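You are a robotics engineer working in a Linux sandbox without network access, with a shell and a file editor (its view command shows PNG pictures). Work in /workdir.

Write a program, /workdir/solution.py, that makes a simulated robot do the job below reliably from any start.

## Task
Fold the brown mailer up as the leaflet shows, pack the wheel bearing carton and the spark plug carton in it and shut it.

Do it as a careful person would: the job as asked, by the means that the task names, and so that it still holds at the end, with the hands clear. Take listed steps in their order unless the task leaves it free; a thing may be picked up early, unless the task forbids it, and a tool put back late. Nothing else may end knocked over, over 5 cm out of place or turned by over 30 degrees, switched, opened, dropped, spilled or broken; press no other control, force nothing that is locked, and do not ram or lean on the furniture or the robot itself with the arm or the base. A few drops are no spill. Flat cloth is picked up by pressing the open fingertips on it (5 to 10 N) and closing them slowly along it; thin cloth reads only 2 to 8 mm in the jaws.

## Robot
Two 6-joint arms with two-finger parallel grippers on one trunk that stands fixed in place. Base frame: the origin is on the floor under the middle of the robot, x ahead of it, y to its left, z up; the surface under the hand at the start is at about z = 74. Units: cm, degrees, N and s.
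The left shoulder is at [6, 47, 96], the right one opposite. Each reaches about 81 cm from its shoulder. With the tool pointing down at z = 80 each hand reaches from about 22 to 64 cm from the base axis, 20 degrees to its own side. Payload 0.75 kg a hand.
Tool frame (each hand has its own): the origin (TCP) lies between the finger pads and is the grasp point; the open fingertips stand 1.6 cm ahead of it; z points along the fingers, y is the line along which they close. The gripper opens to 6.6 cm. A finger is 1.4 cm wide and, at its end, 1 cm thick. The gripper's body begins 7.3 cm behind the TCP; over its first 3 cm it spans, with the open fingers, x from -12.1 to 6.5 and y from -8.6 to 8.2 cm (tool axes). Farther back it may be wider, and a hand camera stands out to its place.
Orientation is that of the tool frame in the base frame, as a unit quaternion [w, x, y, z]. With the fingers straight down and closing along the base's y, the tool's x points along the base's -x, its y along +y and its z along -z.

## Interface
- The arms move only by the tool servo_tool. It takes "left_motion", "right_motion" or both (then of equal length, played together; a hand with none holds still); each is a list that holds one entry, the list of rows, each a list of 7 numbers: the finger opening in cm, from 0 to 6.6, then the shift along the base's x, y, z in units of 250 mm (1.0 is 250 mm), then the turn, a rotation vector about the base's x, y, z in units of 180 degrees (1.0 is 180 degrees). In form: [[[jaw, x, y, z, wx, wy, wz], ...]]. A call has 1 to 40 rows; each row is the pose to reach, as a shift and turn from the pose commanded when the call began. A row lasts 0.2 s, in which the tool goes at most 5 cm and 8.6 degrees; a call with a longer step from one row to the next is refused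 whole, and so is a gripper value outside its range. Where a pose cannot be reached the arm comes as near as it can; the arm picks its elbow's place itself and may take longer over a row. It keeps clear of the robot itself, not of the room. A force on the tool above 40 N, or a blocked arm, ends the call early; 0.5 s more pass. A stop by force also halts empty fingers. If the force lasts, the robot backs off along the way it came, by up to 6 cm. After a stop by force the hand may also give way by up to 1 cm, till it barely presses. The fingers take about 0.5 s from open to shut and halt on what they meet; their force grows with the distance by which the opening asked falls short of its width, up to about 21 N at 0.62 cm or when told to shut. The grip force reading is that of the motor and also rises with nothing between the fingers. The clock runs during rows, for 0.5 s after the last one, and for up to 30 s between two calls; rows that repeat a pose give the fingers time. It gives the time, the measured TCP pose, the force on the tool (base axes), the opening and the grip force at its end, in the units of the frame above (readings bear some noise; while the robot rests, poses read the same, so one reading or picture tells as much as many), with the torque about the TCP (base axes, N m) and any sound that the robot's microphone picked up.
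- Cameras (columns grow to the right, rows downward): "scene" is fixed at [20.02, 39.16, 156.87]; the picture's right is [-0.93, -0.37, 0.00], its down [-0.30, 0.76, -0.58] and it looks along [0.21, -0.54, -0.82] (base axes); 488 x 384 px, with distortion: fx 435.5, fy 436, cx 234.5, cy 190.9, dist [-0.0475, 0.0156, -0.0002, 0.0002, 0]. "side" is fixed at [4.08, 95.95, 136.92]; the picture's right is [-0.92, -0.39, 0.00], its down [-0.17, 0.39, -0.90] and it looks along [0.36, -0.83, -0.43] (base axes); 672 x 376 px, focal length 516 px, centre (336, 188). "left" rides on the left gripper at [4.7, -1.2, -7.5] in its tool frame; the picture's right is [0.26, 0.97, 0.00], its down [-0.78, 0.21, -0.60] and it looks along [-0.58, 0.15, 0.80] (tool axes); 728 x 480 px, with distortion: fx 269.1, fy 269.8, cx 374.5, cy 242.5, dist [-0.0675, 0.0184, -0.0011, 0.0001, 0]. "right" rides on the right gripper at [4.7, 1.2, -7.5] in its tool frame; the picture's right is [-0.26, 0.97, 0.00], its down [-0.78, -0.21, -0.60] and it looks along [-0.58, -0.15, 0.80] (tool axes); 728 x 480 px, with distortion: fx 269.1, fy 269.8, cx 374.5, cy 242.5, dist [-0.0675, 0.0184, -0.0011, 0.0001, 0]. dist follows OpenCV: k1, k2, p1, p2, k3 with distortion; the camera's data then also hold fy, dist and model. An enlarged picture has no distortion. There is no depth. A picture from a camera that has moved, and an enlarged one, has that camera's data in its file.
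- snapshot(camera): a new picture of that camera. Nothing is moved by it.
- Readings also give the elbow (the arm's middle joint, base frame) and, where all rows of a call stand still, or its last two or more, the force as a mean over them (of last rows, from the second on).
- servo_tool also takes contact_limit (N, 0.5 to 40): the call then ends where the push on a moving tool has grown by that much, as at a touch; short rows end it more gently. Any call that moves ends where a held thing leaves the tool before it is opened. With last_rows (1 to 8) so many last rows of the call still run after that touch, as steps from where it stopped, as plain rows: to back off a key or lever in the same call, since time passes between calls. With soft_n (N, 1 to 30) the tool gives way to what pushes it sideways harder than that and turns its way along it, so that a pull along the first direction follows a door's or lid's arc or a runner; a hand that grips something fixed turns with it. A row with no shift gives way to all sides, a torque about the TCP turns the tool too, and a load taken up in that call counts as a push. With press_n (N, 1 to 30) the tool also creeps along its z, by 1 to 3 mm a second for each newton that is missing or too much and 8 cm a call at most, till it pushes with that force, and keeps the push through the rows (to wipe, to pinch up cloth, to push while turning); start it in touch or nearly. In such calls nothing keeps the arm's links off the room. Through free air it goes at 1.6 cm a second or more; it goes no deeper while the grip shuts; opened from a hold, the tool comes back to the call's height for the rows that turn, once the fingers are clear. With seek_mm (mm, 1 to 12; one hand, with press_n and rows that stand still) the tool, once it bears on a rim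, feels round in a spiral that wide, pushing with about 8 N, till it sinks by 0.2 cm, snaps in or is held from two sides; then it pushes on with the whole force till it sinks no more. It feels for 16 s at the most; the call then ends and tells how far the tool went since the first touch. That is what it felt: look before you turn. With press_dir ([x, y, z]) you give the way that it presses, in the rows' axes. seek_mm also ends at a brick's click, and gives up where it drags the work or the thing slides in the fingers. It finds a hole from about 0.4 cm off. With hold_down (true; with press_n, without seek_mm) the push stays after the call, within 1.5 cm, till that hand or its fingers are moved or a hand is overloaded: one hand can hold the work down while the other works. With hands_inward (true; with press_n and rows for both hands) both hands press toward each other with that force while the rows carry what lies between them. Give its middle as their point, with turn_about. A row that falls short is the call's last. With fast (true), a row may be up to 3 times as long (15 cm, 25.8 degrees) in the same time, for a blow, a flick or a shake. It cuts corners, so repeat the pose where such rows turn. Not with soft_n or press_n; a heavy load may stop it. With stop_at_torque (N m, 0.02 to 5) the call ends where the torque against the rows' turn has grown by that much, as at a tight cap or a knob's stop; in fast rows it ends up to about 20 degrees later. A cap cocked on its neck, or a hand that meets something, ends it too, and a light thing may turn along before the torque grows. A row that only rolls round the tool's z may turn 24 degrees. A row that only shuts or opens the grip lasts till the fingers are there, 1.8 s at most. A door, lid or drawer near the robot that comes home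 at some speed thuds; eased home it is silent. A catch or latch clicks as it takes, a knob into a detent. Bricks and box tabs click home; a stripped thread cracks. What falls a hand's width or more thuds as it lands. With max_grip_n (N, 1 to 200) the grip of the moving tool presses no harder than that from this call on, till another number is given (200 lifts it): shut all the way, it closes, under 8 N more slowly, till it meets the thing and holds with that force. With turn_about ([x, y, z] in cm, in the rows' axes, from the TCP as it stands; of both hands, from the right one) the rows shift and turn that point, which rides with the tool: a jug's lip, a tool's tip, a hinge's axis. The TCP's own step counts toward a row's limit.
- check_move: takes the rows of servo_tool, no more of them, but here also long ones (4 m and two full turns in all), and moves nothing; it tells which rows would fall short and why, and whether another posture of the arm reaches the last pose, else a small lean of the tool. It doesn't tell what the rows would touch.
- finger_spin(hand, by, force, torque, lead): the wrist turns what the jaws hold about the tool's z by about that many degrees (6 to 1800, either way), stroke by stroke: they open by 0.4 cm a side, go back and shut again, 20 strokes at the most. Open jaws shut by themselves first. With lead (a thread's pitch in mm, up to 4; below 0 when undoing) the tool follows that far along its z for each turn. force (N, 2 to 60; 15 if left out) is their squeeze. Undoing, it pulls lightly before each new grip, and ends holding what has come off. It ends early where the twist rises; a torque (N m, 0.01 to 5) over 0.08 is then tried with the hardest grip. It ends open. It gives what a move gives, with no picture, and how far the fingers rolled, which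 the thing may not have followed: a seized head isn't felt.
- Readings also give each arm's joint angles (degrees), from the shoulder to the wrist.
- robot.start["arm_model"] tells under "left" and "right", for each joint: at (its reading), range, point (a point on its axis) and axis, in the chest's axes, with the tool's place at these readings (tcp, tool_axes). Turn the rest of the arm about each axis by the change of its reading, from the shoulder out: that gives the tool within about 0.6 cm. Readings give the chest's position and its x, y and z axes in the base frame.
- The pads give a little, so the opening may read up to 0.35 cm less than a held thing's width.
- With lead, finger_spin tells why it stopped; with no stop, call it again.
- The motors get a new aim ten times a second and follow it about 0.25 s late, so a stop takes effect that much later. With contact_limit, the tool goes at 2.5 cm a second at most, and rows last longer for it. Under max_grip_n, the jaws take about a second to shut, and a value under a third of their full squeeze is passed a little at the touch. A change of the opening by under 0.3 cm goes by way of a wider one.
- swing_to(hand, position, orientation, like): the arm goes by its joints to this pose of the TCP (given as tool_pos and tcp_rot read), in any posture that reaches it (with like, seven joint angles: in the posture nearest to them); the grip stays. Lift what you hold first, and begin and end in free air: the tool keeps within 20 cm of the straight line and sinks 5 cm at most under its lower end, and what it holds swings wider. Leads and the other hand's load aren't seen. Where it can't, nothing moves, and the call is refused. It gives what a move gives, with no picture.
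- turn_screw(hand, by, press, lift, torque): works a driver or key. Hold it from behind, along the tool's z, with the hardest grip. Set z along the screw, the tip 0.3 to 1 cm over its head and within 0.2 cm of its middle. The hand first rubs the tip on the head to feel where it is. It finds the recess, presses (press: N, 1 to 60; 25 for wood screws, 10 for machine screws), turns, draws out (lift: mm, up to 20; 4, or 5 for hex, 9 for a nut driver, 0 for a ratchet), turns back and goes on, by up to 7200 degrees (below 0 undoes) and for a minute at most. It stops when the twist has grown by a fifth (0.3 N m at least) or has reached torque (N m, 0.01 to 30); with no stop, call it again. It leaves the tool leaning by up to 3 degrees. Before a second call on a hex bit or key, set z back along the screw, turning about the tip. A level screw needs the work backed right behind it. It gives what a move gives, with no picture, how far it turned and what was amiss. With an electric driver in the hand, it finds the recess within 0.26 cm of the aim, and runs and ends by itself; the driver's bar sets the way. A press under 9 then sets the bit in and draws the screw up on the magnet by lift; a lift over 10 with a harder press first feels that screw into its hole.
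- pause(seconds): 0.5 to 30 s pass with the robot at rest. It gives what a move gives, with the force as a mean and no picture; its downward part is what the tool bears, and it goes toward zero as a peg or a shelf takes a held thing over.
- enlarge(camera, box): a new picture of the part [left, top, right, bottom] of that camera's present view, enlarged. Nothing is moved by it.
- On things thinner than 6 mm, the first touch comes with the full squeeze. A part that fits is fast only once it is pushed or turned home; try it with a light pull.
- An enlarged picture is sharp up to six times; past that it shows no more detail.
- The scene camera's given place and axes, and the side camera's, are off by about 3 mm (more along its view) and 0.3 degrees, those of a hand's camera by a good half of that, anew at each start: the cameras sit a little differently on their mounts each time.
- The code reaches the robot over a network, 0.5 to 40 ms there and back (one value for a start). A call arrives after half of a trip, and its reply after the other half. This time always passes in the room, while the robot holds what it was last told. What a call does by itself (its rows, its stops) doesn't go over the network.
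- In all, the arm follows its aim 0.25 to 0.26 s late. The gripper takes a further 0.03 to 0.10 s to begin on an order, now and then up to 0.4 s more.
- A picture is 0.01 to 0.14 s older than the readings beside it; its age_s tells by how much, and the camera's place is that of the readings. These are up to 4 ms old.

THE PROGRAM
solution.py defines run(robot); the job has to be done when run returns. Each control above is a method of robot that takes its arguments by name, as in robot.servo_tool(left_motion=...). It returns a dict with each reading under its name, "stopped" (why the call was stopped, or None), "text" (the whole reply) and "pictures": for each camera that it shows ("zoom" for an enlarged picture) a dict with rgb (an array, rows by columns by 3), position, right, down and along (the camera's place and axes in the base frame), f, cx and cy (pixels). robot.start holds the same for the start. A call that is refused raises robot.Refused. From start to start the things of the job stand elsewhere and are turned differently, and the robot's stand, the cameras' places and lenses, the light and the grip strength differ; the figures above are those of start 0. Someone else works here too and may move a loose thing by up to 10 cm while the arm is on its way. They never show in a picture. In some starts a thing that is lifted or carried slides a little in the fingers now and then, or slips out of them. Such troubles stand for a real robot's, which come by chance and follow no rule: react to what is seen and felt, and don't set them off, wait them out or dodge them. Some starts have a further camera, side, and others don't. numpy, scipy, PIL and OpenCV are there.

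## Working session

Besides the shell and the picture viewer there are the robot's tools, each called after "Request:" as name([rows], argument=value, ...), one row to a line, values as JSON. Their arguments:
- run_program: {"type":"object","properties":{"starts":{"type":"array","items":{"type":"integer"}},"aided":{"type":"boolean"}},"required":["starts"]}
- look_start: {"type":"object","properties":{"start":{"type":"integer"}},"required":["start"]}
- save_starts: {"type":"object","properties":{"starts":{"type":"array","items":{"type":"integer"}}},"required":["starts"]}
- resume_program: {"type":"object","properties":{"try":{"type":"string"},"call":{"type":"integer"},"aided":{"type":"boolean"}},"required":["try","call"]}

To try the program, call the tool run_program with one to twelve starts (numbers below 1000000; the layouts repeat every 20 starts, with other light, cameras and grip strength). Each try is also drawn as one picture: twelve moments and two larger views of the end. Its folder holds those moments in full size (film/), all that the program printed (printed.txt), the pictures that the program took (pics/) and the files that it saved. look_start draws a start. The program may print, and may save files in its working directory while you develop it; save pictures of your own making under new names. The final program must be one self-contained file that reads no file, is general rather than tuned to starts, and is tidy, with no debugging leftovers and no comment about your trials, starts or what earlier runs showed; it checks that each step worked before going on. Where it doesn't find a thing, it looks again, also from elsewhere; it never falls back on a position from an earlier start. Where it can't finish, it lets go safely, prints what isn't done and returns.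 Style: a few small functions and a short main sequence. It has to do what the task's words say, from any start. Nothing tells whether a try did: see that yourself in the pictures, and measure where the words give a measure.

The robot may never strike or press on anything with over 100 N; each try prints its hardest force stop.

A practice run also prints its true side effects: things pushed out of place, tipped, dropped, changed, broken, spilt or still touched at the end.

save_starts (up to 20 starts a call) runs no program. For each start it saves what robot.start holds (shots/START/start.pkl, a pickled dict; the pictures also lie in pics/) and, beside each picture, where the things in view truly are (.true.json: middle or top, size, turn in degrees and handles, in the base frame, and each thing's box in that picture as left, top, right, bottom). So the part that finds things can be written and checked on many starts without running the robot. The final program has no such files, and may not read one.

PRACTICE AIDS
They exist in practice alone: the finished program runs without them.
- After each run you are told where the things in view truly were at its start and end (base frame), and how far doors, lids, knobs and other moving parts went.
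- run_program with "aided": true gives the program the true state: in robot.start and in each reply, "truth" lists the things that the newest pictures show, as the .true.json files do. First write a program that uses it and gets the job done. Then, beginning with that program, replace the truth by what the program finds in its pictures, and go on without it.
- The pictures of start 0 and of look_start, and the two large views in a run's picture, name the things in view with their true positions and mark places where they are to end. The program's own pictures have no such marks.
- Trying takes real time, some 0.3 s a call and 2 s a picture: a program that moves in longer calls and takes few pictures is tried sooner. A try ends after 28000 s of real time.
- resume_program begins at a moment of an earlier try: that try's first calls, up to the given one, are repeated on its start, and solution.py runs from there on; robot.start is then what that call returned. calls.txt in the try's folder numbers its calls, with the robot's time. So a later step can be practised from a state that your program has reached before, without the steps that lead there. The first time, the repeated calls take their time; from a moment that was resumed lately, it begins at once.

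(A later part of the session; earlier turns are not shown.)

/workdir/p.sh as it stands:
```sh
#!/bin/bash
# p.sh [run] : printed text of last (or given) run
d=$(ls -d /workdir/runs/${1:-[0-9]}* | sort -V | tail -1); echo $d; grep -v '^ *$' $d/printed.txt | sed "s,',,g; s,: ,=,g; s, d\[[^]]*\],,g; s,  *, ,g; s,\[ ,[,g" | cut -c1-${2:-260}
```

```bash
cd /workdir && cat dev/steps.py dev/col.py
```

```text
HOME=(36.5,0.,-90.)
def align(b,m):
    for _ in range(8):
        st=m.st; turn=(HOME[2]-st['yaw']+180)%360-180
        if abs(turn)<3 and np.hypot(st['x']-HOME[0],st['y']-HOME[1])<.8: return
        turn/=np.ceil(abs(turn)/50); c0=m.at(0,3.5,.16); c1=A([HOME[0]+3.5,HOME[1],c0[2]])
        def track(uv): return [c0+(c1-c0)*t+rz(turn*t)@(m.at(*uv,.16)-c0) for t in np.linspace(0,1,7)]
        spots=[(s*u,v) for s in(-1,1) for u,v in((12.5,0),(17.5,0),(6,-7.5),(5.5,16),(4,22))]
        def cost(pair):
            l,r=(A(track(p)) for p in pair)
            far=max(np.hypot(l[:,0]-6,l[:,1]-47).max(),np.hypot(r[:,0]-6,r[:,1]+47).max())
            return max(0,24-(l-r)[:,1].min())+max(0,far-60)+max(0,27-min(l[:,0].min(),r[:,0].min()))+.01*np.abs(l+r-2*c1)[3].sum()+.01*np.linalg.norm(l-r,axis=1)[0]
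        pair=min(((p,q) for p in spots for q in spots),key=cost)
        way={h:[(p+low(R:=outward(h,p,10))*UP,R,0) for p in track(uv)] for h,uv in zip(SIDE,pair)}
        at=lambda z,i=0:{h:(w[i][0]+z*UP,*w[i][1:]) for h,w in way.items()}
        b.go(**at(4),step=3.5); b.go(**at(1),step=.7); b.go(**at(-1.1),step=.5,free=False)
        b.go(**{h:[(p-1.1*UP,R,j) for p,R,j in w] for h,w in way.items()},step=.8,free=False); b.show('dragged')
        b.go(**at(4,-1),step=1.5); m.expect(x=(c1-3.5*rz(turn)@m.dir(0,1,0))[0],y=(c1-3.5*rz(turn)@m.dir(0,1,0))[1],yaw=st['yaw']+turn); m.look('aligned')
    raise Fail('align')
def hook(b,m,h,name,edge,end,goal,over=5):
    _,at,ax,_=PANELS[name]; a=b.arm[h]
    for pre in (.9,1.1,.8,1.3,1):
        b.zoom('scene',m.at(*edge),12); m.look('',False)
        T=m.on(name); out=m.dir(-ax[1],ax[0],0); L=(A(edge)-at)@[-ax[1],ax[0]]; O=app(T,[*edge,0])-L*out; O[2]=TABLE; j=5.0
        R0=near(h,O,frame(-UP,out))
        def pose(t,r,tilt,j,dz=0):
            R=rv(np.cross(UP,out)*tilt)@R0; c,s=cs(tilt); y=c*out-s*UP; c,s=cs(t)
            return O+(r*c+.08*s)*out+(r*s+dz)*UP-y*j/2,R,j
        arc=lambda ts:[pose(t,L-pre,3+min(t,50)*.25,j) for t in ts]
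        p,R,_=pose(0,L+.7,3,6.6); move(b,h,p+3*UP,R,6.6,over); touch(b,h,p,.15,R,6.6)
        b.go(**{h:[pose(0,L-pre,3,j,-.15)]*2},step=.5,free=False); b.show('in g%.1f'%a.grip,[h])
        b.go(**{h:arc([2,5,9,*np.arange(15,end,10),end])},step=.5,free=False); m.look('hooked',False)
        p,R,_=pose(end*.6,L+1.5,12,j); b.go(**{h:[(p,R),(p+4*UP,R,6.6)]}); m.look('let go',False)
        if goal(m.st) or DRY: return True
    raise Fail(name)
def wing_grip(m,back,w,d=0,j=.2,tip=0):
    c,s=cs(np.interp(back+tip,(10,100),(0,26))); Q=rv(m.dir(1,0,0)*tip); O=m.at(0,-4.6)
    T=hom(Q,O-Q@O)@m.on('wingR',back=back,wingR=w,lid=0); z=T[:3,:3]@[-c,-s,0]
    return app(T,[10.2,15.3,0])-z*d,framex(z,T[:3,:3]@[0,1,0]),j
def fork(b,m):
    m.look(at=(5,11,3),rad=14); p,R,_=wing_grip(m,0,45,5); move(b,'right',p,R,3,10)
    b.go(right=wing_grip(m,0,45,0,3),step=1); b.settle('right'); b.go(right=wing_grip(m,0,45),free=False)
def wing(b,m):
    hold(b,m,'left',-7,15.5,depth=1,over=5,lean=24)
    hook(b,m,'right','wingR',(12.82,15.8),85,lambda st:st['wingR']>25); m.expect(wingR=40)
def prime(b,m):
    hold(b,m,'left',1,-6,depth=.9); fork(b,m)
    b.go(right=[wing_grip(m,0,45,tip=t) for t in range(5,51,5)],free=False); m.peek('tipped',at=(0,0,4),rad=16)
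    b.go(right=[wing_grip(m,0,45,tip=t) for t in (40,30,20)],free=False)
    b.go(right=[wing_grip(m,0,45,0,3,20),wing_grip(m,0,45,5,3,20)]); lift(b,'left'); m.expect(front=12); m.look('primed',at=(0,0,4),rad=16)
    if m.st['front']<3: raise Fail('prime')
def front(b,m):
    hold(b,m,'left',-.5,1,framex(m.dir(.85,0,-1),m.dir(-1,-.1,0)),depth=1.1); m.look('held',at=(3,-5,2),rad=12)
    h='right'; out=m.dir(0,-1,0); L=5.85; O=m.at(4.2,-4.6,.08)
    def tool(tilt,lean): return rv(np.cross(UP,out)*tilt)@rv(-out*lean)@framex(-UP,m.dir(-1,0,0))
    def pose(t,r,j=4,z=None):
        tilt=np.interp(t,(0,50),(8,18)); c,s=cs(tilt); y=c*out-s*UP; c,s=cs(t)
        return O+(r*c+.08*s)*out+(r*s if z is None else z)*UP-y*j/2,tool(tilt,np.interp(t,(10,60),(0,15))),j
    def pinch(t,j=0): c,s=cs(t); return O+3.4*(c*out+s*UP),tool(90-t,np.interp(t,(90,130),(15,25))),j
    p,R,_=pose(0,L+.9,6,.3); move(b,h,p+3*UP,R,6,8); b.go(right=(p,),step=.7)
    b.go(right=pose(0,L-.6,5,.3),step=.5,free=False)
    b.go(right=[pose(t,L-1.2,5 if t<25 else 4 if t<35 else 3) for t in (10,15,20,30,40,50,60,68)],step=.5,free=False)
    if m.peek('68',z=False)['front']<40 and not DRY: raise Fail('front')
    b.go(right=[pinch(72,1.5),pinch(72),pinch(72)],step=.7,free=False); m.peek('pinched g%.1f'%b.arm[h].grip,z=False)
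    p=b.arm['left'].goal[0]; b.go(left=[(p+m.dir(-.5,0,1)*3,),(m.at(-18,0,10),)])
    b.go(right=[pinch(t) for t in (80,90,100,110,120,130,135)],step=.8,free=False); m.peek('135',z=False); wait(b,25); b.go(right=[pinch(t) for t in(120,105,88)],step=1,free=False)
    p,R,_=pinch(88); b.go(right=[(p,R,3),(p-5*R[:,2],R,3),(m.at(18,0,10),)]); m.expect(front=88); m.look('front')
def back(b,m):
    hold(b,m,'left',-1.5,-.5,framex(m.dir(.2,.3,-1),m.dir(.4,1,0)),over=10); fork(b,m)
    way=lambda t,j=.2:wing_grip(m,t,np.interp(t,(0,30,140),(45,45,-12)),j=j)
    m.expect(back=95,wingR=15); b.go(right=[way(t) for t in range(5,101,5)],free=False)
    if m.peek('100',at=(3,3,5),rad=16)['back']<80: raise Fail('back')
    b.go(right=way(100,0),free=False)
    p=b.arm['left'].goal[0]; b.go(left=[(p+m.dir(-.2,-.2,1)*7,),(m.at(-24,-5,12),)]); b.ghost=None
    b.go(right=[way(t,0) for t in range(105,136,5)],free=False); m.peek('top',at=(3,3,5),rad=16)
    wait(b,25)
    b.go(right=[wing_grip(m,t,-12,j=0) for t in (130,120,110,100,88)],free=False); m.peek('back',z=False)
    p,R,_=wing_grip(m,88,-12); b.go(right=[(p,R,4),(p-6*R[:,2],R,4)]); m.expect(back=88,wingR=0); m.look('free')
def hand_of(s): return 'right' if s>0 else 'left'
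def clamp(b,m,s):
    """hand of side s pinches the front wall"""
    h=hand_of(s); c,n=cs(28); R=framex(m.dir(-s*n,0,-c),m.dir(-s,0,0)); T=m.on('front'); p=app(T,[s*4.5,-8.5,0])
    move(b,h,p+5*UP,R,3,10); b.go(**{h:(p,)},step=1); b.settle(h); b.go(**{h:[(p,R,0),(m.at(s*4.5,-4.6,3.8),)]},free=False); b.show('clamp g%.1f'%b.arm[h].grip)
def unclamp(b,m,s):
    h=hand_of(s); p,R=b.arm[h].goal; b.go(**{h:[(p,R,3),(p+7*UP,R,3)]})
def ear(b,m,s,f,top=130):
    h=hand_of(s); name=('bear' if f>0 else 'fear')+('R' if s>0 else 'L')
    def pose(t,r=3,z=2.3):
        az=np.interp(t,(30,110),(0,35 if f>0 else 22)); c,n=cs(az); R=framex(m.dir(-s*c,n,-1),-UP)
        c,n=cs(t); e=m.dir(s*c,-f*n,0); N=m.dir(s*n,f*c,0)
        return m.at(s*8.34,f*4.6,z)+r*e+N*(.08+.5*abs(N@R[:,0])+.9*abs(N@R[:,1])),R,0
    p,R,_=pose(-25); move(b,h,p+m.dir(s,0,1)*6,R,0,8); b.go(**{h:(p,)},step=1.5)
    b.go(**{h:[pose(t) for t in (*range(-10,top,20),top)]},step=.6,free=False); m.peek(name,at=(s*8,0,4),rad=12); wait(b,15)
    b.go(**{h:[pose(100),(m.at(s*16,0,7),pose(100)[1])]}); m.expect(**{name:80}); m.look(name,z=False)
def ears(b,m,s):
    clamp(b,m,-s); m.look('clamped',at=(s*8,0,4),rad=12)
    for f in(1,-1): ear(b,m,s,f)
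def side(b,m,s):
    h=hand_of(s); k='R' if s>0 else 'L'
    hook(b,m,h,'inner'+k,(s*20.62,-2.5),70,lambda st:st['inner'+k]+st['top'+k]+st['outer'+k]>20,over=9)
    def pose(u,z,tilt,j,v=-1.5):
        c,n=cs(tilt); y=m.dir(s*c,0,-n); R=rv(m.dir(12,0,0)*12)@framex(m.dir(-s*n,0,-c),m.dir(0,1,0))
        return m.at(s*u,v,z)+y*j/2,R,j
    p,R,_=pose(23,1.5,10,0); move(b,h,p+5*UP,R,0,9); b.go(**{h:(p,)},step=1.5)
    look=lambda t:m.peek(t,at=(s*8,0,5),rad=11)
    b.go(**{h:[pose(*w) for w in((21,1.7,10,0),(18,4,15,0),(14,7,20,0))]},step=.6,free=False); look('rising')
    b.go(**{h:[pose(*w) for w in((10.5,9,22,0),(8,9.3,22,0))]},step=.6,free=False); look('up')
    b.go(**{h:[pose(*w) for w in((7,9,24,1.5),(6.3,8.5,25,3),(5.4,7.6,26,4.5),(4.8,6.8,26,4.5))]},step=.6,free=False); look('over')
    b.go(**{h:[pose(*w) for w in((4.4,5.4,15,4.5),(4.25,4,0,4.5))]},step=.5,free=False); look('down')
    b.go(**{h:[pose(*w) for w in((4.75,3.4,0,4),(5.25,3,0,3.5),(5.75,2.6,0,3),(6.25,2.3,0,2.5),(7.2,2.3,0,1.5))]},step=.5,free=False); look('in')
    b.go(**{h:[pose(8.33,2.3,0,0)]*3},step=.5,free=False); print(b.r['text'][-300:]); look('pinched')
    p,R,_=pose(8.33,2.3,0,0); b.go(**{h:[(p,R,3),(p-7*R[:,2],R,3)]}); look('left')
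STEPS=[(align,),(wing,),(prime,),(front,),(back,),(ears,1),(side,1)]
def hand_boxes(jaw):
    B=[((-2.3,2.3),(-8.0,8.0),(-11.3,-8.8)),((2.3,6.5),(-2.6,2.6),(-11.5,-8.7)),((-12.1,-7),(-2.3,2.3),(-15,-10.8)),((-7,2.3),(-3,3),(-15,-12)),((-4,4),(-4,4),(-25,-15))]
    for s in(-1,1):
        for z0,z1,x,y in((-1.5,0,.7,1.0),(-3.2,-1.5,1.3,1.5),(-5,-3.2,2,2.2),(-8.8,-5,2.8,2.8)): B.append(((-x,x),tuple(sorted((s*jaw/2,s*(jaw/2+y)))),(z0,z1)))
    return A(B)
GRID=np.stack(np.meshgrid(*[np.linspace(0,1,4)]*3),-1).reshape(-1,3)
def hand_points(p,R,jaw,body=False):
    B=hand_boxes(jaw)
    if body: B=B[[0,1,2,3,4,8,12]]
    return (B[:,None,:,0]+GRID*(B[:,None,:,1]-B[:,None,:,0])).reshape(-1,3)@R.T+p
def hand_dist(P,p,R,jaw,which=slice(None)):
    B=hand_boxes(jaw)[which]; Q=(P-p)@R; d=np.maximum(B[None,:,:,0]-Q[:,None],Q[:,None]-B[None,:,:,1])
    return (np.linalg.norm(np.maximum(d,0),axis=2)+np.minimum(d.max(2),0)).min()
LOG={}
def check(b,rows):
    n=max(map(len,rows.values())); o={}
    def low(k,v): o[k]=min(o.get(k,99),v)
    for i in range(n):
        P={h:rows[h][i] if h in rows else (*a.goal,a.jaw) for h,a in b.arm.items()}
        low('hands',min(hand_dist(hand_points(*P['left']),*P['right']),hand_dist(hand_points(*P['right']),*P['left'])))
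        for h in rows:
            Q=hand_points(*P[h],True); low(h[0]+'table',Q[:,2].min()-TABLE); low(h[0]+'plat',np.maximum(Q[:,0]-18,Q[:,2]-83.5).min())
            Q=hand_points(*P[h]); low(h[0]+'shirt',np.maximum(23-Q[:,1],Q[:,2]-80).min())
            q,D=ik(h,P[h][0]-TIP*P[h][1][:,2],P[h][1])
            low(h[0]+'D',(60.2-D)*2+1); low(h[0]+'J6lo',q[4]/12); low(h[0]+'J6hi',(126-q[4])/3); low(h[0]+'J7',(175-abs(q[5]))/4); low(h[0]+'J5',(175-abs(q[3]))/10); low(h[0]+'J2',(70-q[1])/2)
            if getattr(b,'ghost',None):
                M=place(b.ghost)
                for k in PANELS:
                    low(h[0]+k,1+hand_dist(app(M[k],np.r_[EDGES[k][0],FILL[k]]),*P[h],[0,1,2,3,4])-.5)
    bad={k:round(float(v),1) for k,v in o.items() if v<1}
    if bad: print('   !!',bad)
def fill(k):
    poly=A(PANELS[k][3],'f'); G=np.stack(np.meshgrid(np.arange(-21,21,1.),np.arange(-11,25,1.)),-1).reshape(-1,2)
    return A([(*g,0) for g in G if cv2.pointPolygonTest(poly,tuple(map(float,g)),False)>0]).reshape(-1,3)
FILL={k:fill(k) for k in PANELS}
```

```bash
cd /workdir && cat dev/vis.py dry.py mont.py
```

```text
TABLE=74.0; THICK=0.16
def mirror(half): return half+[(-u,v) for u,v in half[::-1]]
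PANELS={'base':(None,(0,0),(1,0),mirror([(8.58,-4.6),(8.58,4.6)])),
 'front':('base',(0,-4.6),(-1,0),mirror([(0.01,-9.4),(0.6,-9.6),(0.95,-10.0),(1.08,-10.45),(8.34,-10.45),(8.34,-4.6)])),
 'back':('base',(0,4.6),(1,0),mirror([(8.34,4.6),(8.34,10.5)])),
 'lid':('back',(0,10.5),(1,0),mirror([(7.77,10.5),(7.77,19.45)])),
 'tuck':('lid',(0,19.45),(1,0),mirror([(7.36,19.45),(7.36,22.6),(7.18,23.5),(6.7,24.2),(6.0,24.65),(5.2,24.8)]))}
for s,k in ((1,'R'),(-1,'L')):
    for n,par,u,poly in (('outer','base',8.58,[(8.58,-4.65),(14.47,-4.65),(14.47,4.65),(8.58,4.65)]),
        ('top','outer'+k,14.47,[(14.47,-4.38),(14.96,-4.36),(14.96,4.36),(14.47,4.38)]),
        ('inner','top'+k,14.96,[(14.96,-4.36),(20.62,-4.08),(20.62,4.08),(14.96,4.36)]),
        ('fear','front',8.34,[(8.34,-10.3),(10.0,-10.22),(12.47,-8.75),(12.47,-5.2),(12.05,-4.8),(8.34,-4.8)]),
        ('bear','back',8.34,[(8.34,4.8),(12.05,4.8),(12.47,5.2),(12.47,8.75),(10.0,10.22),(8.34,10.3)]),
        ('wing','lid',7.77,[(7.77,10.7),(8.6,10.85),(9.5,11.2),(10.3,11.7),(11.2,12.4),(12.0,13.3),(12.82,14.45),(12.82,17.15),(7.77,18.95)])):
        PANELS[n+k]=(par,(s*u,0),(0,-s),[(s*a,b) for a,b in poly][::s])
def hom(R,p):
    T=np.eye(4); T[:3,:3]=R; T[:3,3]=p; return T
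def app(T,P): return A(P,float)@T[:3,:3].T+T[:3,3]
def place(st):
    T={}
    for n,(par,at,ax,_) in PANELS.items():
        if par is None: T[n]=hom(rz(st['yaw']),[st['x'],st['y'],TABLE+THICK/2]); continue
        R=rv(A([*ax,0.])*st.get(n,0)); o=A([*at,0.]); T[n]=T[par]@hom(R,o-R@o)
    return T
def cam_pose(c): return hom(np.c_[c['right'],c['down'],c['along']],c['position'])
def project(c,P,T=None):
    T=cam_pose(c) if T is None else T
    d=(P-T[:3,3])@T[:3,:3]; z=np.maximum(d[...,2],1e-3); x=d[...,0]/z; y=d[...,1]/z
    k1,k2,p1,p2,_=c.get('dist',[0]*5); r=np.minimum(x*x+y*y,4); g=1+k1*r+k2*r*r
    return np.stack([(x*g+2*p1*x*y+p2*(r+2*x*x))*c['f']+c['cx'],(y*g+p1*(r+2*y*y)+2*p2*x*y)*c.get('fy',c['f'])+c['cy']],-1)
def outline(n,step=0.5):
    poly=A(PANELS[n][3],float); P=[];D=[]
    for a,b in zip(poly,np.roll(poly,-1,0)):
        L=np.linalg.norm(b-a); k=max(1,int(round(L/step)))
        for t in (np.arange(k)+.5)/k: P.append([*(a+t*(b-a)),0]); D.append([*((b-a)/L),0])
    return A(P),A(D)
EDGES={n:outline(n) for n in PANELS}
def cardness(rgb):
    f=cv2.GaussianBlur(rgb.astype('f'),(0,0),0.7); return (f[...,0]-0.6*f[...,1]-0.4*f[...,2])/(f.sum(-1)+40)
def sample(im,xy): 
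    s=xy.shape[:-1]; xy=xy.reshape(s[0],-1,2).astype('f')
    return cv2.remap(im,xy[...,0],xy[...,1],1,borderMode=cv2.BORDER_CONSTANT,borderValue=(np.nan,)*3).reshape(s+im.shape[2:])
def draw(c,st,T=None,sc=2):
    im=cv2.resize(c['rgb'][...,::-1],None,fx=sc,fy=sc,interpolation=cv2.INTER_CUBIC)
    for n,M in place(st).items():
        for p in project(c,app(M,EDGES[n][0]),T): 
            if np.abs(p).max()<1e4: cv2.circle(im,tuple(((p+.5)*sc).astype(int)),1,(0,0,255),-1)
    return im
from scipy.optimize import least_squares
FINGER=A([(sx*x,y,z) for sx in(-1,1) for x,y,z in((.5,0,1.6),(.5,.13,1.6),(2.1,.45,-3.6),(2.1,2.55,-3.6),(2.9,.6,-5.3),(2.9,2.8,-5.3),(2.3,.6,-7.0),(2.3,2.8,-7.0))])
def mount(h):
    s=SIDE[h]; x=unit([.256*s,.9667,0]); z=unit([-.5765,.153*s,.8025]); return hom(frame(z,np.cross(z,x)),[4.7,-1.25*s,-7.56])
def finger_mask(c,h,jaw):
    m=np.zeros(c['rgb'].shape[:2],np.uint8)
    for s in(-1,1):
        P=(FINGER+[0,jaw/2,0])*[1,s,1]; P=P[P[:,2]>-6]
        P=np.concatenate([a+(P-a)*t for a in P for t in(0,.33,.66)])
        cv2.fillConvexPoly(m,cv2.convexHull(project(c,P,mount(h)).astype(np.int32)),1)
    return cv2.dilate(m,np.ones((9,9),np.uint8))>0
def silhouette(c,T,st):
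    """model edge points on the outer contour: panel, local point, pixel, outward normal"""
    H,W=c['rgb'].shape[:2]; m=np.zeros((2*H,2*W),np.uint8); M=place(st); out=[]
    for n in PANELS:
        poly=A(PANELS[n][3],float); Q=np.concatenate([poly+(np.roll(poly,-1,0)-poly)*t for t in np.arange(6)/6],1).reshape(-1,2)
        P=app(M[n],np.c_[Q,Q[:,0]*0]); P=P[(P-T[:3,3])@T[:3,2]>1]
        if len(P)>2: cv2.fillPoly(m,[np.round((project(c,P,T)+.25)*2*8).astype(np.int32)],1,shift=3)
    m=m.astype('f')
    for n in PANELS:
        P,D=EDGES[n]; best=None
        for side in(-1,1):
            L=P+[0,0,side*THICK/2]; a=project(c,app(M[n],L),T)
            if best is None:
                d=project(c,app(M[n],L+D*.05),T)-a; d/=np.linalg.norm(d,axis=1)[:,None]+1e-9; N=np.c_[d[:,1],-d[:,0]]
                o=project(c,app(M[n],L+np.c_[D[:,1],-D[:,0],D[:,2]]*.05),T)-a; N*=np.sign((o*N).sum(1))[:,None]
                best=(L,a)
            else:
                k=((a-best[1])*N).sum(1)[:,None]>0; L=np.where(k,L,best[0]); a=np.where(k,a,best[1])
        e=sample(m,np.nan_to_num((a[:,None]+N[:,None]*A([2,4,6])[:,None]+.25)*2)).max(1)
        ok=(e==0)&((app(M[n],L)-T[:3,3])@T[:3,2]>3)
        out+=[(n,L[ok],a[ok],N[ok])]
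    return out
def match(v,T,st,reach):
    res=[]; t=np.arange(-reach-3,reach+3.1,1.0)
    for n,L,a,N in silhouette(v['pic'],T,st):
        if not len(L): continue
        pr=sample(v['card'],a[:,None]+N[:,None]*t[:,None])
        g=(pr[:,1:-5]+pr[:,2:-4]-pr[:,4:-2]-pr[:,5:-1])/2
        g=np.nan_to_num(g); i=np.argmax(g*(1-.4*(t[3:-3]/reach)**2),1); k=np.arange(len(i)); j=np.clip(i,1,g.shape[1]-2)
        den=g[k,j-1]-2*g[k,j]+g[k,j+1]; off=t[3:-3][j]+np.clip((g[k,j-1]-g[k,j+1])/2/np.minimum(den,-1e-6),-1,1)
        ok=(g[k,i]>.025)&(i==j)&np.isfinite(pr[:,len(t)//2])
        if ok.any(): res.append((n,L[ok],(a+N*off[:,None])[ok],N[ok]))
    return res
def view(pic,h=None,jaw=0):
    card=cardness(pic['rgb'])
    if h: card[finger_mask(pic,h,jaw)]=np.nan
    return dict(pic=pic,card=card,h=h)
def fit(views,model,x,sigma,reaches=(30,20,12,6,3)):
    x=A(x,float); x0=x.copy()
    for reach in reaches:
        st,Ts=model(x); ms=[match(v,T,st,reach) for v,T in zip(views,Ts)]
        def resid(x):
            st,Ts=model(x); M=place(st); r=[np.zeros(0)]
            for v,T,m in zip(views,Ts,ms):
                if m: r.append(((project(v['pic'],np.concatenate([app(M[n],L) for n,L,_,_ in m]),T)-np.concatenate([k[2] for k in m]))*np.concatenate([k[3] for k in m])).sum(1))
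            return np.concatenate(r)
        r=resid(x); J=np.stack([(resid(x+d*sigma*1e-3)-r)*1e3 for d in np.eye(len(x))],1); dx=np.zeros(len(x))
        for it in range(12):
            sc=max(reach/6,.6)*max(1,3-it*.4); w=.15/(1+((r+J@dx)/sc)**2)/max(1,sc)**2
            Hs=J.T*w@J+np.eye(len(x)); dx=-np.linalg.solve(Hs,J.T@(w*r)+(x-x0)/sigma)
        x=x+dx*sigma
    r=resid(x)
    return x,dict(n=len(r),inl=int((abs(r)<1).sum()),rms=np.sqrt(np.mean(np.minimum(r*r,1))) if len(r) else 9,sd=np.sqrt(np.diag(np.linalg.inv(Hs)))*sigma)
def true_state(tr):
    m=tr['brown mailer']; yaw=np.radians(m['yaw']); 
    names={'front wall':'front','back wall':'back','lid':'lid','tuck flap':'tuck'}
    for s,k in(('left','L'),('right','R')): names.update({f'{s} {a}':b+k for a,b in(('outer wall','outer'),('wall top','top'),('inner wall','inner'),('front ear','fear'),('back ear','bear'),('lid wing','wing'))})
    st=dict(dict.fromkeys(list(PANELS)[1:],0.),x=m['centre'][0],y=m['centre'][1],yaw=m['yaw']); piv=[]
    for n,t in tr.items():
        k=names.get(n[13:])
        if k: st[k]=t['now']; piv.append((k,t['pivot']))
    mid={'front':(0,-4.6),'back':(0,4.6),'lid':(0,10.5),'tuck':(0,19.46)}
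    for s,k in((1,'R'),(-1,'L')): mid.update({'outer'+k:(8.58*s,0),'top'+k:(14.47*s,0),'inner'+k:(14.96*s,0),'fear'+k:(8.34*s,-7.59),'bear'+k:(8.34*s,7.6),'wing'+k:(7.77*s,14.88)})
    def f(x):
        M=place({**st,'x':x[0],'y':x[1],'yaw':x[2]}); return np.r_[x[0]-st['x'],x[1]-st['y'],(x[2]-st['yaw'])*.1,np.ravel([app(M[k],[*mid[k],0])[:2]-p[:2] for k,p in piv])]
    x=least_squares(f,[st['x'],st['y'],st['yaw']],loss='cauchy',f_scale=.1).x
    st.update(x=x[0],y=x[1],yaw=x[2]); return st
import sys,pickle,json,glob
exec(open('solution.py').read())
class Fake:
    dry=True
    class Refused(Exception): pass
    def __init__(s,n):
        s.start=pickle.load(open(f'shots/{n}/start.pkl','rb')); tr={}
        for f in glob.glob(f'shots/{n}/pics/*.true.json'):
            t=json.load(open(f)); tr.update({k['name']:k for k in (t if isinstance(t,list) else t['things'])})
        s.start['truth']=list(tr.values())
    def snapshot(s,camera): return s.start
    def enlarge(s,camera,box): return {'pictures':{'zoom':s.start['pictures']['scene']}}
    def pause(s,seconds): s.start['t']+=seconds; return s.start
def pad(): pass
DRY=True
run(Fake(int(sys.argv[1])))
import sys,glob,cv2,numpy as np,os
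# mont.py [run] pattern cols width [start end]
a=sys.argv[1:]
run=sorted(glob.glob('/workdir/runs/*'),key=lambda s:int(os.path.basename(s).split('_')[0]))[-1] if a[0]=='-' else glob.glob(f'/workdir/runs/{a[0]}*')[0]
fs=sorted(f for p in a[1].split(',') for f in glob.glob(f'{run}/{p}.png')+glob.glob(f'{run}/{p}.jpg')); fs=[f for f in fs if '/000_' not in f]
cols=int(a[2]);W=int(a[3])
if len(a)>4: fs=eval('fs['+a[4]+']')
ims=[]
for f in fs:
    im=cv2.imread(f); s=min(W/im.shape[1],W*.79/im.shape[0]); im=cv2.resize(im,None,fx=s,fy=s,interpolation=cv2.INTER_AREA if s<1 else cv2.INTER_CUBIC)
    cv2.putText(im,os.path.basename(f)[:-4],(4,16),0,.5,(0,255,255),1); ims.append(im)
H=max(i.shape[0] for i in ims)
out=np.zeros((H*((len(ims)+cols-1)//cols),W*cols,3),np.uint8)
for k,i in enumerate(ims): out[k//cols*H:k//cols*H+i.shape[0],k%cols*W:k%cols*W+i.shape[1]]=i[:,:W]
cv2.imwrite('/workdir/pics/m.png',out); print(run,len(fs),out.shape)
```

```bash
cd /workdir && ls runs | tail -5; ls runs/034_start18 runs/034_start18/pics | head -80; cat dev/t1.py; python3 - <<'E'
import json,glob
for f in glob.glob('shots/18/pics/*scene*.true.json'):
    t=json.load(open(f)); 
    for k in (t if isinstance(t,list) else t['things']): print(k)
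E
```

```text
030_start18
031_start18
032_start18
033_start18
034_start18
runs/034_start18:
calls.txt
film
film.png
mark3.pkl
mark4.pkl
mark5.pkl
pics
printed.txt
solution.py

runs/034_start18/pics:
078_zoom.json
078_zoom.png
085_zoom.json
085_zoom.png
100_zoom.json
100_zoom.png
107_zoom.json
107_zoom.png
113_zoom.json
113_zoom.png
118_zoom.json
118_zoom.png
123_zoom.json
123_zoom.png
128_zoom.json
128_zoom.png
133_zoom.json
133_zoom.png
141_zoom.json
141_zoom.png
145_zoom.json
145_zoom.png
156_zoom.json
156_zoom.png
165_zoom.json
165_zoom.png
175_zoom.json
175_zoom.png
185_zoom.json
185_zoom.png
def prime(b,m,name,u,v,depth,step,lean=5):
    h='right'; p=m.at(u,v,.16); R=outward(h,p,lean); p=p+low(R)*UP
    b.go(right=(p+1.5*UP,R,0)); b.go(right=(p+.5*UP,),step=.7); b.go(right=(p-depth*UP,),step=.5,free=False); f=b.arm[h].force; s1=true_state(b.truth)
    b.go(right=(p+1.5*UP,),step=step); s2=true_state(b.truth)
    print(f'{name} {u},{v} d{depth} s{step} F{f.round()} {s1[name]:.1f} -> {s2[name]:.1f}',{k:round(v,1) for k,v in s2.items() if k in PANELS and abs(v)>.25})
def exp(b,m):
    park(b,'left'); p=m.at(5,-4,4); move(b,'right',p,outward('right',p,5),0,4); m.look(at=(3,-5,0),rad=12)
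    for v,d,s in ((-2.5,1.5,.5),(-3.6,1.5,.5),(-4.6,1.5,.5),(-5.6,1.5,.5),(-4.6,1.5,3),(-3.6,1.5,3)): prime(b,m,'front',0,v,d,s)
    prime(b,m,'front',7,-4.6,1.5,3)
    m.look(at=(8,14,0),rad=12)
    for u,d,s in ((5.5,1.5,.5),(6.8,1.5,.5),(7.8,1.5,.5),(8.8,1.5,.5),(7.8,1.5,3),(6.8,1.5,3)): prime(b,m,'wingR',u,15,d,s,12)
STEPS=[(align,),(exp,)]
{'name': 'brown mailer', 'centre': [33.3, -0.6, 74.1], 'size': [17.1, 9.2, 0.2], 'yaw': -94.0, 'tilt': 0, 'foot_top_z': [74.0, 74.2], 'box': [258, 213, 351, 282]}
{'name': 'wheel bearing carton', 'centre': [47.2, -22.3, 74.8], 'size': [4.3, 4.3, 1.6], 'yaw': 144.0, 'tilt': 0, 'foot_top_z': [74.0, 75.6], 'box': [172, 207, 194, 227]}
{'name': 'brown mailer inside', 'top': [33.7, -0.6, 74.2], 'size': [13.2, 6.6], 'yaw': -94.0}
{'name': 'spark plug carton', 'centre': [37.2, -27.0, 75.0], 'size': [8.8, 2.2, 2.0], 'yaw': 60.0, 'tilt': 0, 'foot_top_z': [74.0, 76.0], 'box': [200, 172, 215, 203]}
{'name': 'brown mailer back wall', 'centre': [40.8, -1.1, 74.1], 'moves': 'turns', 'axis': [-0.07, -1.0, 0.0], 'pivot': [37.9, -0.9, 74.1], 'now': -0.0, 'shut_open': [90.0, 0.0], 'box': [236, 231, 316, 297]}
{'name': 'brown mailer left outer wall', 'centre': [34.0, 10.9, 74.1], 'moves': 'turns', 'axis': [1.0, -0.07, 0.0], 'pivot': [33.8, 7.9, 74.1], 'now': -0.0, 'shut_open': [90.0, 0.0], 'box': [317, 260, 375, 303]}
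{'name': 'brown mailer left back ear', 'centre': [41.3, 9.2, 74.1], 'handles': [[41.0, 10.6, 74.1]], 'moves': 'turns', 'axis': [1.0, -0.07, 0.0], 'pivot': [41.4, 7.2, 74.1], 'now': 0.0, 'shut_open': [90.0, 0.0], 'box': [293, 281, 330, 307]}
{'name': 'brown mailer right inner wall', 'centre': [32.1, -18.4, 74.1], 'handles': [[31.9, -20.6, 74.1]], 'moves': 'turns', 'axis': [-1.0, 0.07, 0.0], 'pivot': [32.3, -15.5, 74.1], 'now': -0.0, 'shut_open': [90.0, 0.0], 'box': [227, 186, 272, 213]}
{'name': 'brown mailer front wall', 'centre': [25.8, -0.1, 74.1], 'moves': 'turns', 'axis': [0.07, 1.0, 0.0], 'pivot': [28.7, -0.3, 74.1], 'now': 0.0, 'shut_open': [90.0, 0.0], 'box': [293, 203, 371, 259]}
{'name': 'brown mailer left wall top', 'centre': [34.2, 14.1, 74.1], 'moves': 'turns', 'axis': [1.0, -0.07, 0.0], 'pivot': [34.2, 13.8, 74.1], 'now': -0.0, 'shut_open': [90.0, 0.0], 'box': [341, 279, 376, 304]}
{'name': 'brown mailer left front ear', 'centre': [26.6, 10.2, 74.1], 'handles': [[27.1, 11.6, 74.1]], 'moves': 'turns', 'axis': [1.0, -0.07, 0.0], 'pivot': [26.2, 8.2, 74.1], 'now': -0.0, 'shut_open': [90.0, 0.0], 'box': [352, 247, 381, 272]}
{'name': 'brown mailer right wall top', 'centre': [32.3, -15.3, 74.1], 'moves': 'turns', 'axis': [-1.0, 0.07, 0.0], 'pivot': [32.3, -15.1, 74.1], 'now': -0.0, 'shut_open': [90.0, 0.0], 'box': [241, 198, 274, 214]}
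{'name': 'brown mailer right lid wing', 'centre': [47.6, -11.5, 74.1], 'handles': [[48.3, -13.7, 74.1]], 'moves': 'turns', 'axis': [-1.0, 0.07, 0.0], 'pivot': [47.6, -9.3, 74.1], 'now': 0.0, 'shut_open': [90.0, 0.0], 'box': [196, 238, 237, 263]}
{'name': 'brown mailer left inner wall', 'centre': [34.4, 17.2, 74.1], 'handles': [[34.6, 19.3, 74.1]], 'moves': 'turns', 'axis': [1.0, -0.07, 0.0], 'pivot': [34.3, 14.3, 74.1], 'now': -0.0, 'shut_open': [90.0, 0.0], 'box': [343, 281, 401, 325]}
{'name': 'brown mailer lid', 'centre': [48.2, -1.6, 74.1], 'moves': 'turns', 'axis': [-0.07, -1.0, 0.0], 'pivot': [43.7, -1.3, 74.1], 'now': -0.0, 'shut_open': [90.0, 0.0], 'box': [200, 245, 290, 319]}
{'name': 'brown mailer right back ear', 'centre': [39.9, -11.4, 74.1], 'handles': [[39.5, -12.8, 74.1]], 'moves': 'turns', 'axis': [-1.0, 0.07, 0.0], 'pivot': [40.3, -9.4, 74.1], 'now': 0.0, 'shut_open': [90.0, 0.0], 'box': [231, 221, 258, 242]}
```

View /workdir/start0/pics/000_scene.png

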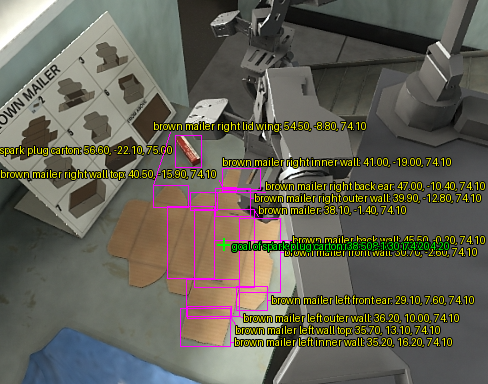

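```bash
cd /workdir && python3 mont.py 034 'pics/*' 5 380 && ./p.sh 034 | tail -50
```

```text
/workdir/runs/034_start18 15 (900, 1900, 3)
68 t108 |l [38.4 -0.7 74.6] e[0.62 -0.35 1.09] F[-4. 4. 9.] j0.0 |r [32.1 -5.7 78.8] e[-0.33 0.06 -0.08] F[-4. -3. -7.] j3.1
 t108 {front=61.2, topR=0.7, wingR=36.4, topL=0.8, x=37.7, y=-1.5, yaw=-87.5}
pinched g33.0 t110 |l [38.5 -0.7 74.6] e[0.63 -0.36 1.08] F[-5. 5. 9.] j0.0 |r [32. -5.6 77.5] e[0.22 0.16 0.15] F[6. 5. 7.] j0.2
 t110 {front=69.3, topR=0.7, wingR=36.4, topL=0.8, x=37.7, y=-1.5, yaw=-87.3}
135 t116 |l [36.9 16.6 84.3] e[0.03 -0.04 0.34] F[8. -6. -7.] j0.0 |r [35.4 -5.6 76.9] e[0.25 0.01 0.43] F[-15. -10. 9.] j0.1
 t116 {front=134.3, outerR=3.7, fearR=-4.6, bearR=3.4, wingR=36.4, topL=0.8, x=37.6, y=-2.1, yaw=-92.1}
front t147 {front=80.5, fearR=-1.4, bearR=1.3, wingR=36.1, topL=0.8, bearL=1.3, x=37.6, y=-1.7, yaw=-88.8}
MARK 3 call 77
===== back []
 t157 {front=77.4, fearR=-1.4, bearR=1.3, wingR=36.1, topL=0.8, bearL=1.3, x=37.8, y=-2.1, yaw=-88.8}
100 t168 |l [37.4 -0.7 74.4] e[0.31 -0.45 0.68] F[-4. 7. 10.] j0.0 |r [40.8 -12.6 84.4] e[0.45 -0.37 -0.16] F[12. 0. -11.] j0.3
 t168 {front=77.2, back=94.9, lid=4.9, fearR=-1.4, bearR=1.3, wingR=14.4, topL=0.8, bearL=1.3, wingL=1.3, x=38.0, y=-2.2, yaw=-87.7}
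top t174 |l [32.2 21.9 85.9] e[-0.07 0.12 -0.09] F[7. -9. -4.] j0.0 |r [35.4 -12.2 82.2] e[0.05 0.17 0.31] F[3. 1. 4.] j0.1
 t174 {front=77.1, back=128.1, lid=7.7, fearR=-1.4, bearR=0.9, wingR=-8.5, topL=0.8, bearL=1.3, wingL=1.3, x=37.4, y=-1.5, yaw=-88.4}
back t203 |l [32.2 21.9 86.2] e[-0.06 0.16 0.16] F[2. -3. -2.] j0.0 |r [43.4 -12.2 84.8] e[-0.11 -0.06 -0. ] F[-13. -4. 4.] j0.1
 t203 {front=77.1, back=85.8, lid=2.3, outerR=2.4, topR=1.1, innerR=0.9, fearR=-1.3, wingR=2.2, topL=0.7, bearL=1.3, wingL=1.2, x=35.7, y=-2.5, yaw=-75.2}
free t204 {front=77.1, back=85.8, lid=1.3, outerR=0.6, topR=1.1, innerR=0.9, fearR=-1.3, wingR=3.5, wingL=1.2, x=35.7, y=-2.5, yaw=-75.0}
MARK 4 call 96
===== ears [1]
clamp g33.4 t216 |l [30. 0.6 77.9] e[-0.07 -0.07 0.1 ] F[-7. 9. 4.] j0.1 |r [44.8 -17.7 87.4] e[-0.06 -0.12 0.43] F[7. 2. -5.] j4.0
clamped t216 {front=90.6, back=73.3, outerR=0.6, topR=1.1, innerR=0.9, fearR=-1.3, wingR=3.5, wingL=1.2, x=35.4, y=-2.7, yaw=-75.3}
bearR t228 |l [30.5 0.8 77.9] e[0.42 0.12 0.1 ] F[-2. 7. 7.] j0.1 |r [39.1 -8.5 76.8] e[0.06 0.32 0.54] F[-8. -15. 11.] j0.0
 t228 {front=91.2, back=84.9, lid=-1.1, topR=0.7, innerR=0.8, fearR=1.7, bearR=121.4, wingR=3.6, wingL=1.2, x=36.0, y=-2.3, yaw=-73.0}
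bearR t246 {front=90.4, back=75.6, lid=-1.1, topR=0.7, innerR=0.7, fearR=-1.3, bearR=74.4, wingR=3.6, wingL=1.2, x=35.9, y=-2.6, yaw=-74.4}
fearR t254 |l [30.4 0.6 77.9] e[0.34 -0.06 0.09] F[-0. 4. 6.] j0.1 |r [36.5 -10.1 76.3] e[0.2 -0.17 -0.03] F[-7. -10. 7.] j0.0
 t254 {front=90.4, back=75.5, lid=-1.1, topR=0.7, innerR=0.7, fearR=125.3, bearR=74.4, wingR=3.6, wingL=-1.3, x=35.9, y=-2.6, yaw=-74.3}
fearR t272 {front=90.2, back=75.5, lid=-1.1, topR=0.7, innerR=0.7, fearR=74.8, bearR=74.3, wingR=3.7, wingL=-1.3, x=35.9, y=-2.6, yaw=-74.5}
MARK 5 call 113
===== side [1]
 t272 {front=90.2, back=75.5, lid=-1.1, topR=0.7, innerR=0.7, fearR=74.8, bearR=74.3, wingR=3.7, wingL=-1.3, x=35.9, y=-2.6, yaw=-74.5}
in g6.3 t283 |r [39.8 -20.6 76.2] e[1.72 -0.68 2.22] F[-10. -22. 22.] j5.2
hooked t287 {front=90.5, back=75.4, lid=-1.1, innerR=0.8, fearR=74.8, bearR=74.3, wingR=3.7, wingL=-1.3, x=35.9, y=-2.6, yaw=-74.1}
let go t288 {front=90.4, back=75.4, lid=-1.1, innerR=0.8, fearR=74.8, bearR=74.3, wingR=3.7, wingL=-1.3, x=35.9, y=-2.6, yaw=-74.2}
 t288 {front=90.4, back=75.4, lid=-1.1, innerR=0.8, fearR=74.8, bearR=74.3, wingR=3.7, wingL=-1.3, x=35.9, y=-2.6, yaw=-74.2}
in g7.0 t296 |r [39.8 -20.4 76. ] e[1.66 -0.81 2.06] F[-12. -26. 22.] j5.2
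hooked t300 {front=90.4, back=75.4, lid=-1.1, fearR=74.7, bearR=74.3, wingR=3.7, wingL=-1.3, x=35.9, y=-2.6, yaw=-74.2}
let go t301 {front=90.4, back=75.3, lid=-1.1, fearR=74.7, bearR=74.3, wingR=3.7, wingL=-1.2, x=35.9, y=-2.6, yaw=-74.4}
 t301 {front=90.3, back=75.3, lid=-1.1, fearR=74.7, bearR=74.3, wingR=3.7, wingL=-1.2, x=35.9, y=-2.6, yaw=-74.4}
in g0.0 t309 |r [38.7 -19.5 75. ] e[0.54 0.48 1.02] F[-11. -9. 3.] j5.0
hooked t313 {front=90.5, back=75.3, lid=-1.1, fearR=74.7, bearR=74.3, wingR=3.7, wingL=-1.2, x=35.9, y=-2.6, yaw=-73.9}
let go t314 {front=90.5, back=75.3, lid=-1.0, fearR=74.7, bearR=74.3, wingR=3.7, wingL=-1.2, x=35.9, y=-2.6, yaw=-74.0}
 t314 {front=90.5, back=75.3, lid=-1.0, fearR=74.7, bearR=74.3, wingR=3.7, wingL=-1.2, x=35.9, y=-2.6, yaw=-74.0}
in g2.0 t322 |r [39.5 -18.9 76.5] e[1.3 0.56 2.5 ] F[-14. -14. 20.] j5.0
hooked t326 {front=90.7, back=74.6, lid=-1.0, fearR=74.7, bearR=74.3, wingR=3.7, wingL=-1.2, x=36.0, y=-2.6, yaw=-73.7}
let go t327 {front=90.6, back=74.6, lid=-0.9, fearR=74.7, bearR=74.3, wingR=3.7, wingL=-1.2, x=36.0, y=-2.6, yaw=-73.8}
 t327 {front=90.6, back=74.6, lid=-0.9, fearR=74.7, bearR=74.3, wingR=3.7, wingL=-1.2, x=36.0, y=-2.6, yaw=-73.8}
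in g1.6 t335 |r [39.7 -19.1 76.5] e[1.37 0.62 2.47] F[-9. -11. 20.] j5.1
hooked t339 {front=90.6, back=74.4, lid=-0.9, fearR=74.7, bearR=74.3, wingR=3.7, wingL=-1.2, x=36.0, y=-2.6, yaw=-73.7}
let go t340 {front=90.5, back=74.4, lid=-0.9, fearR=74.7, bearR=74.3, wingR=3.7, wingL=-1.2, x=36.0, y=-2.6, yaw=-74.0}
FAILED innerR
```

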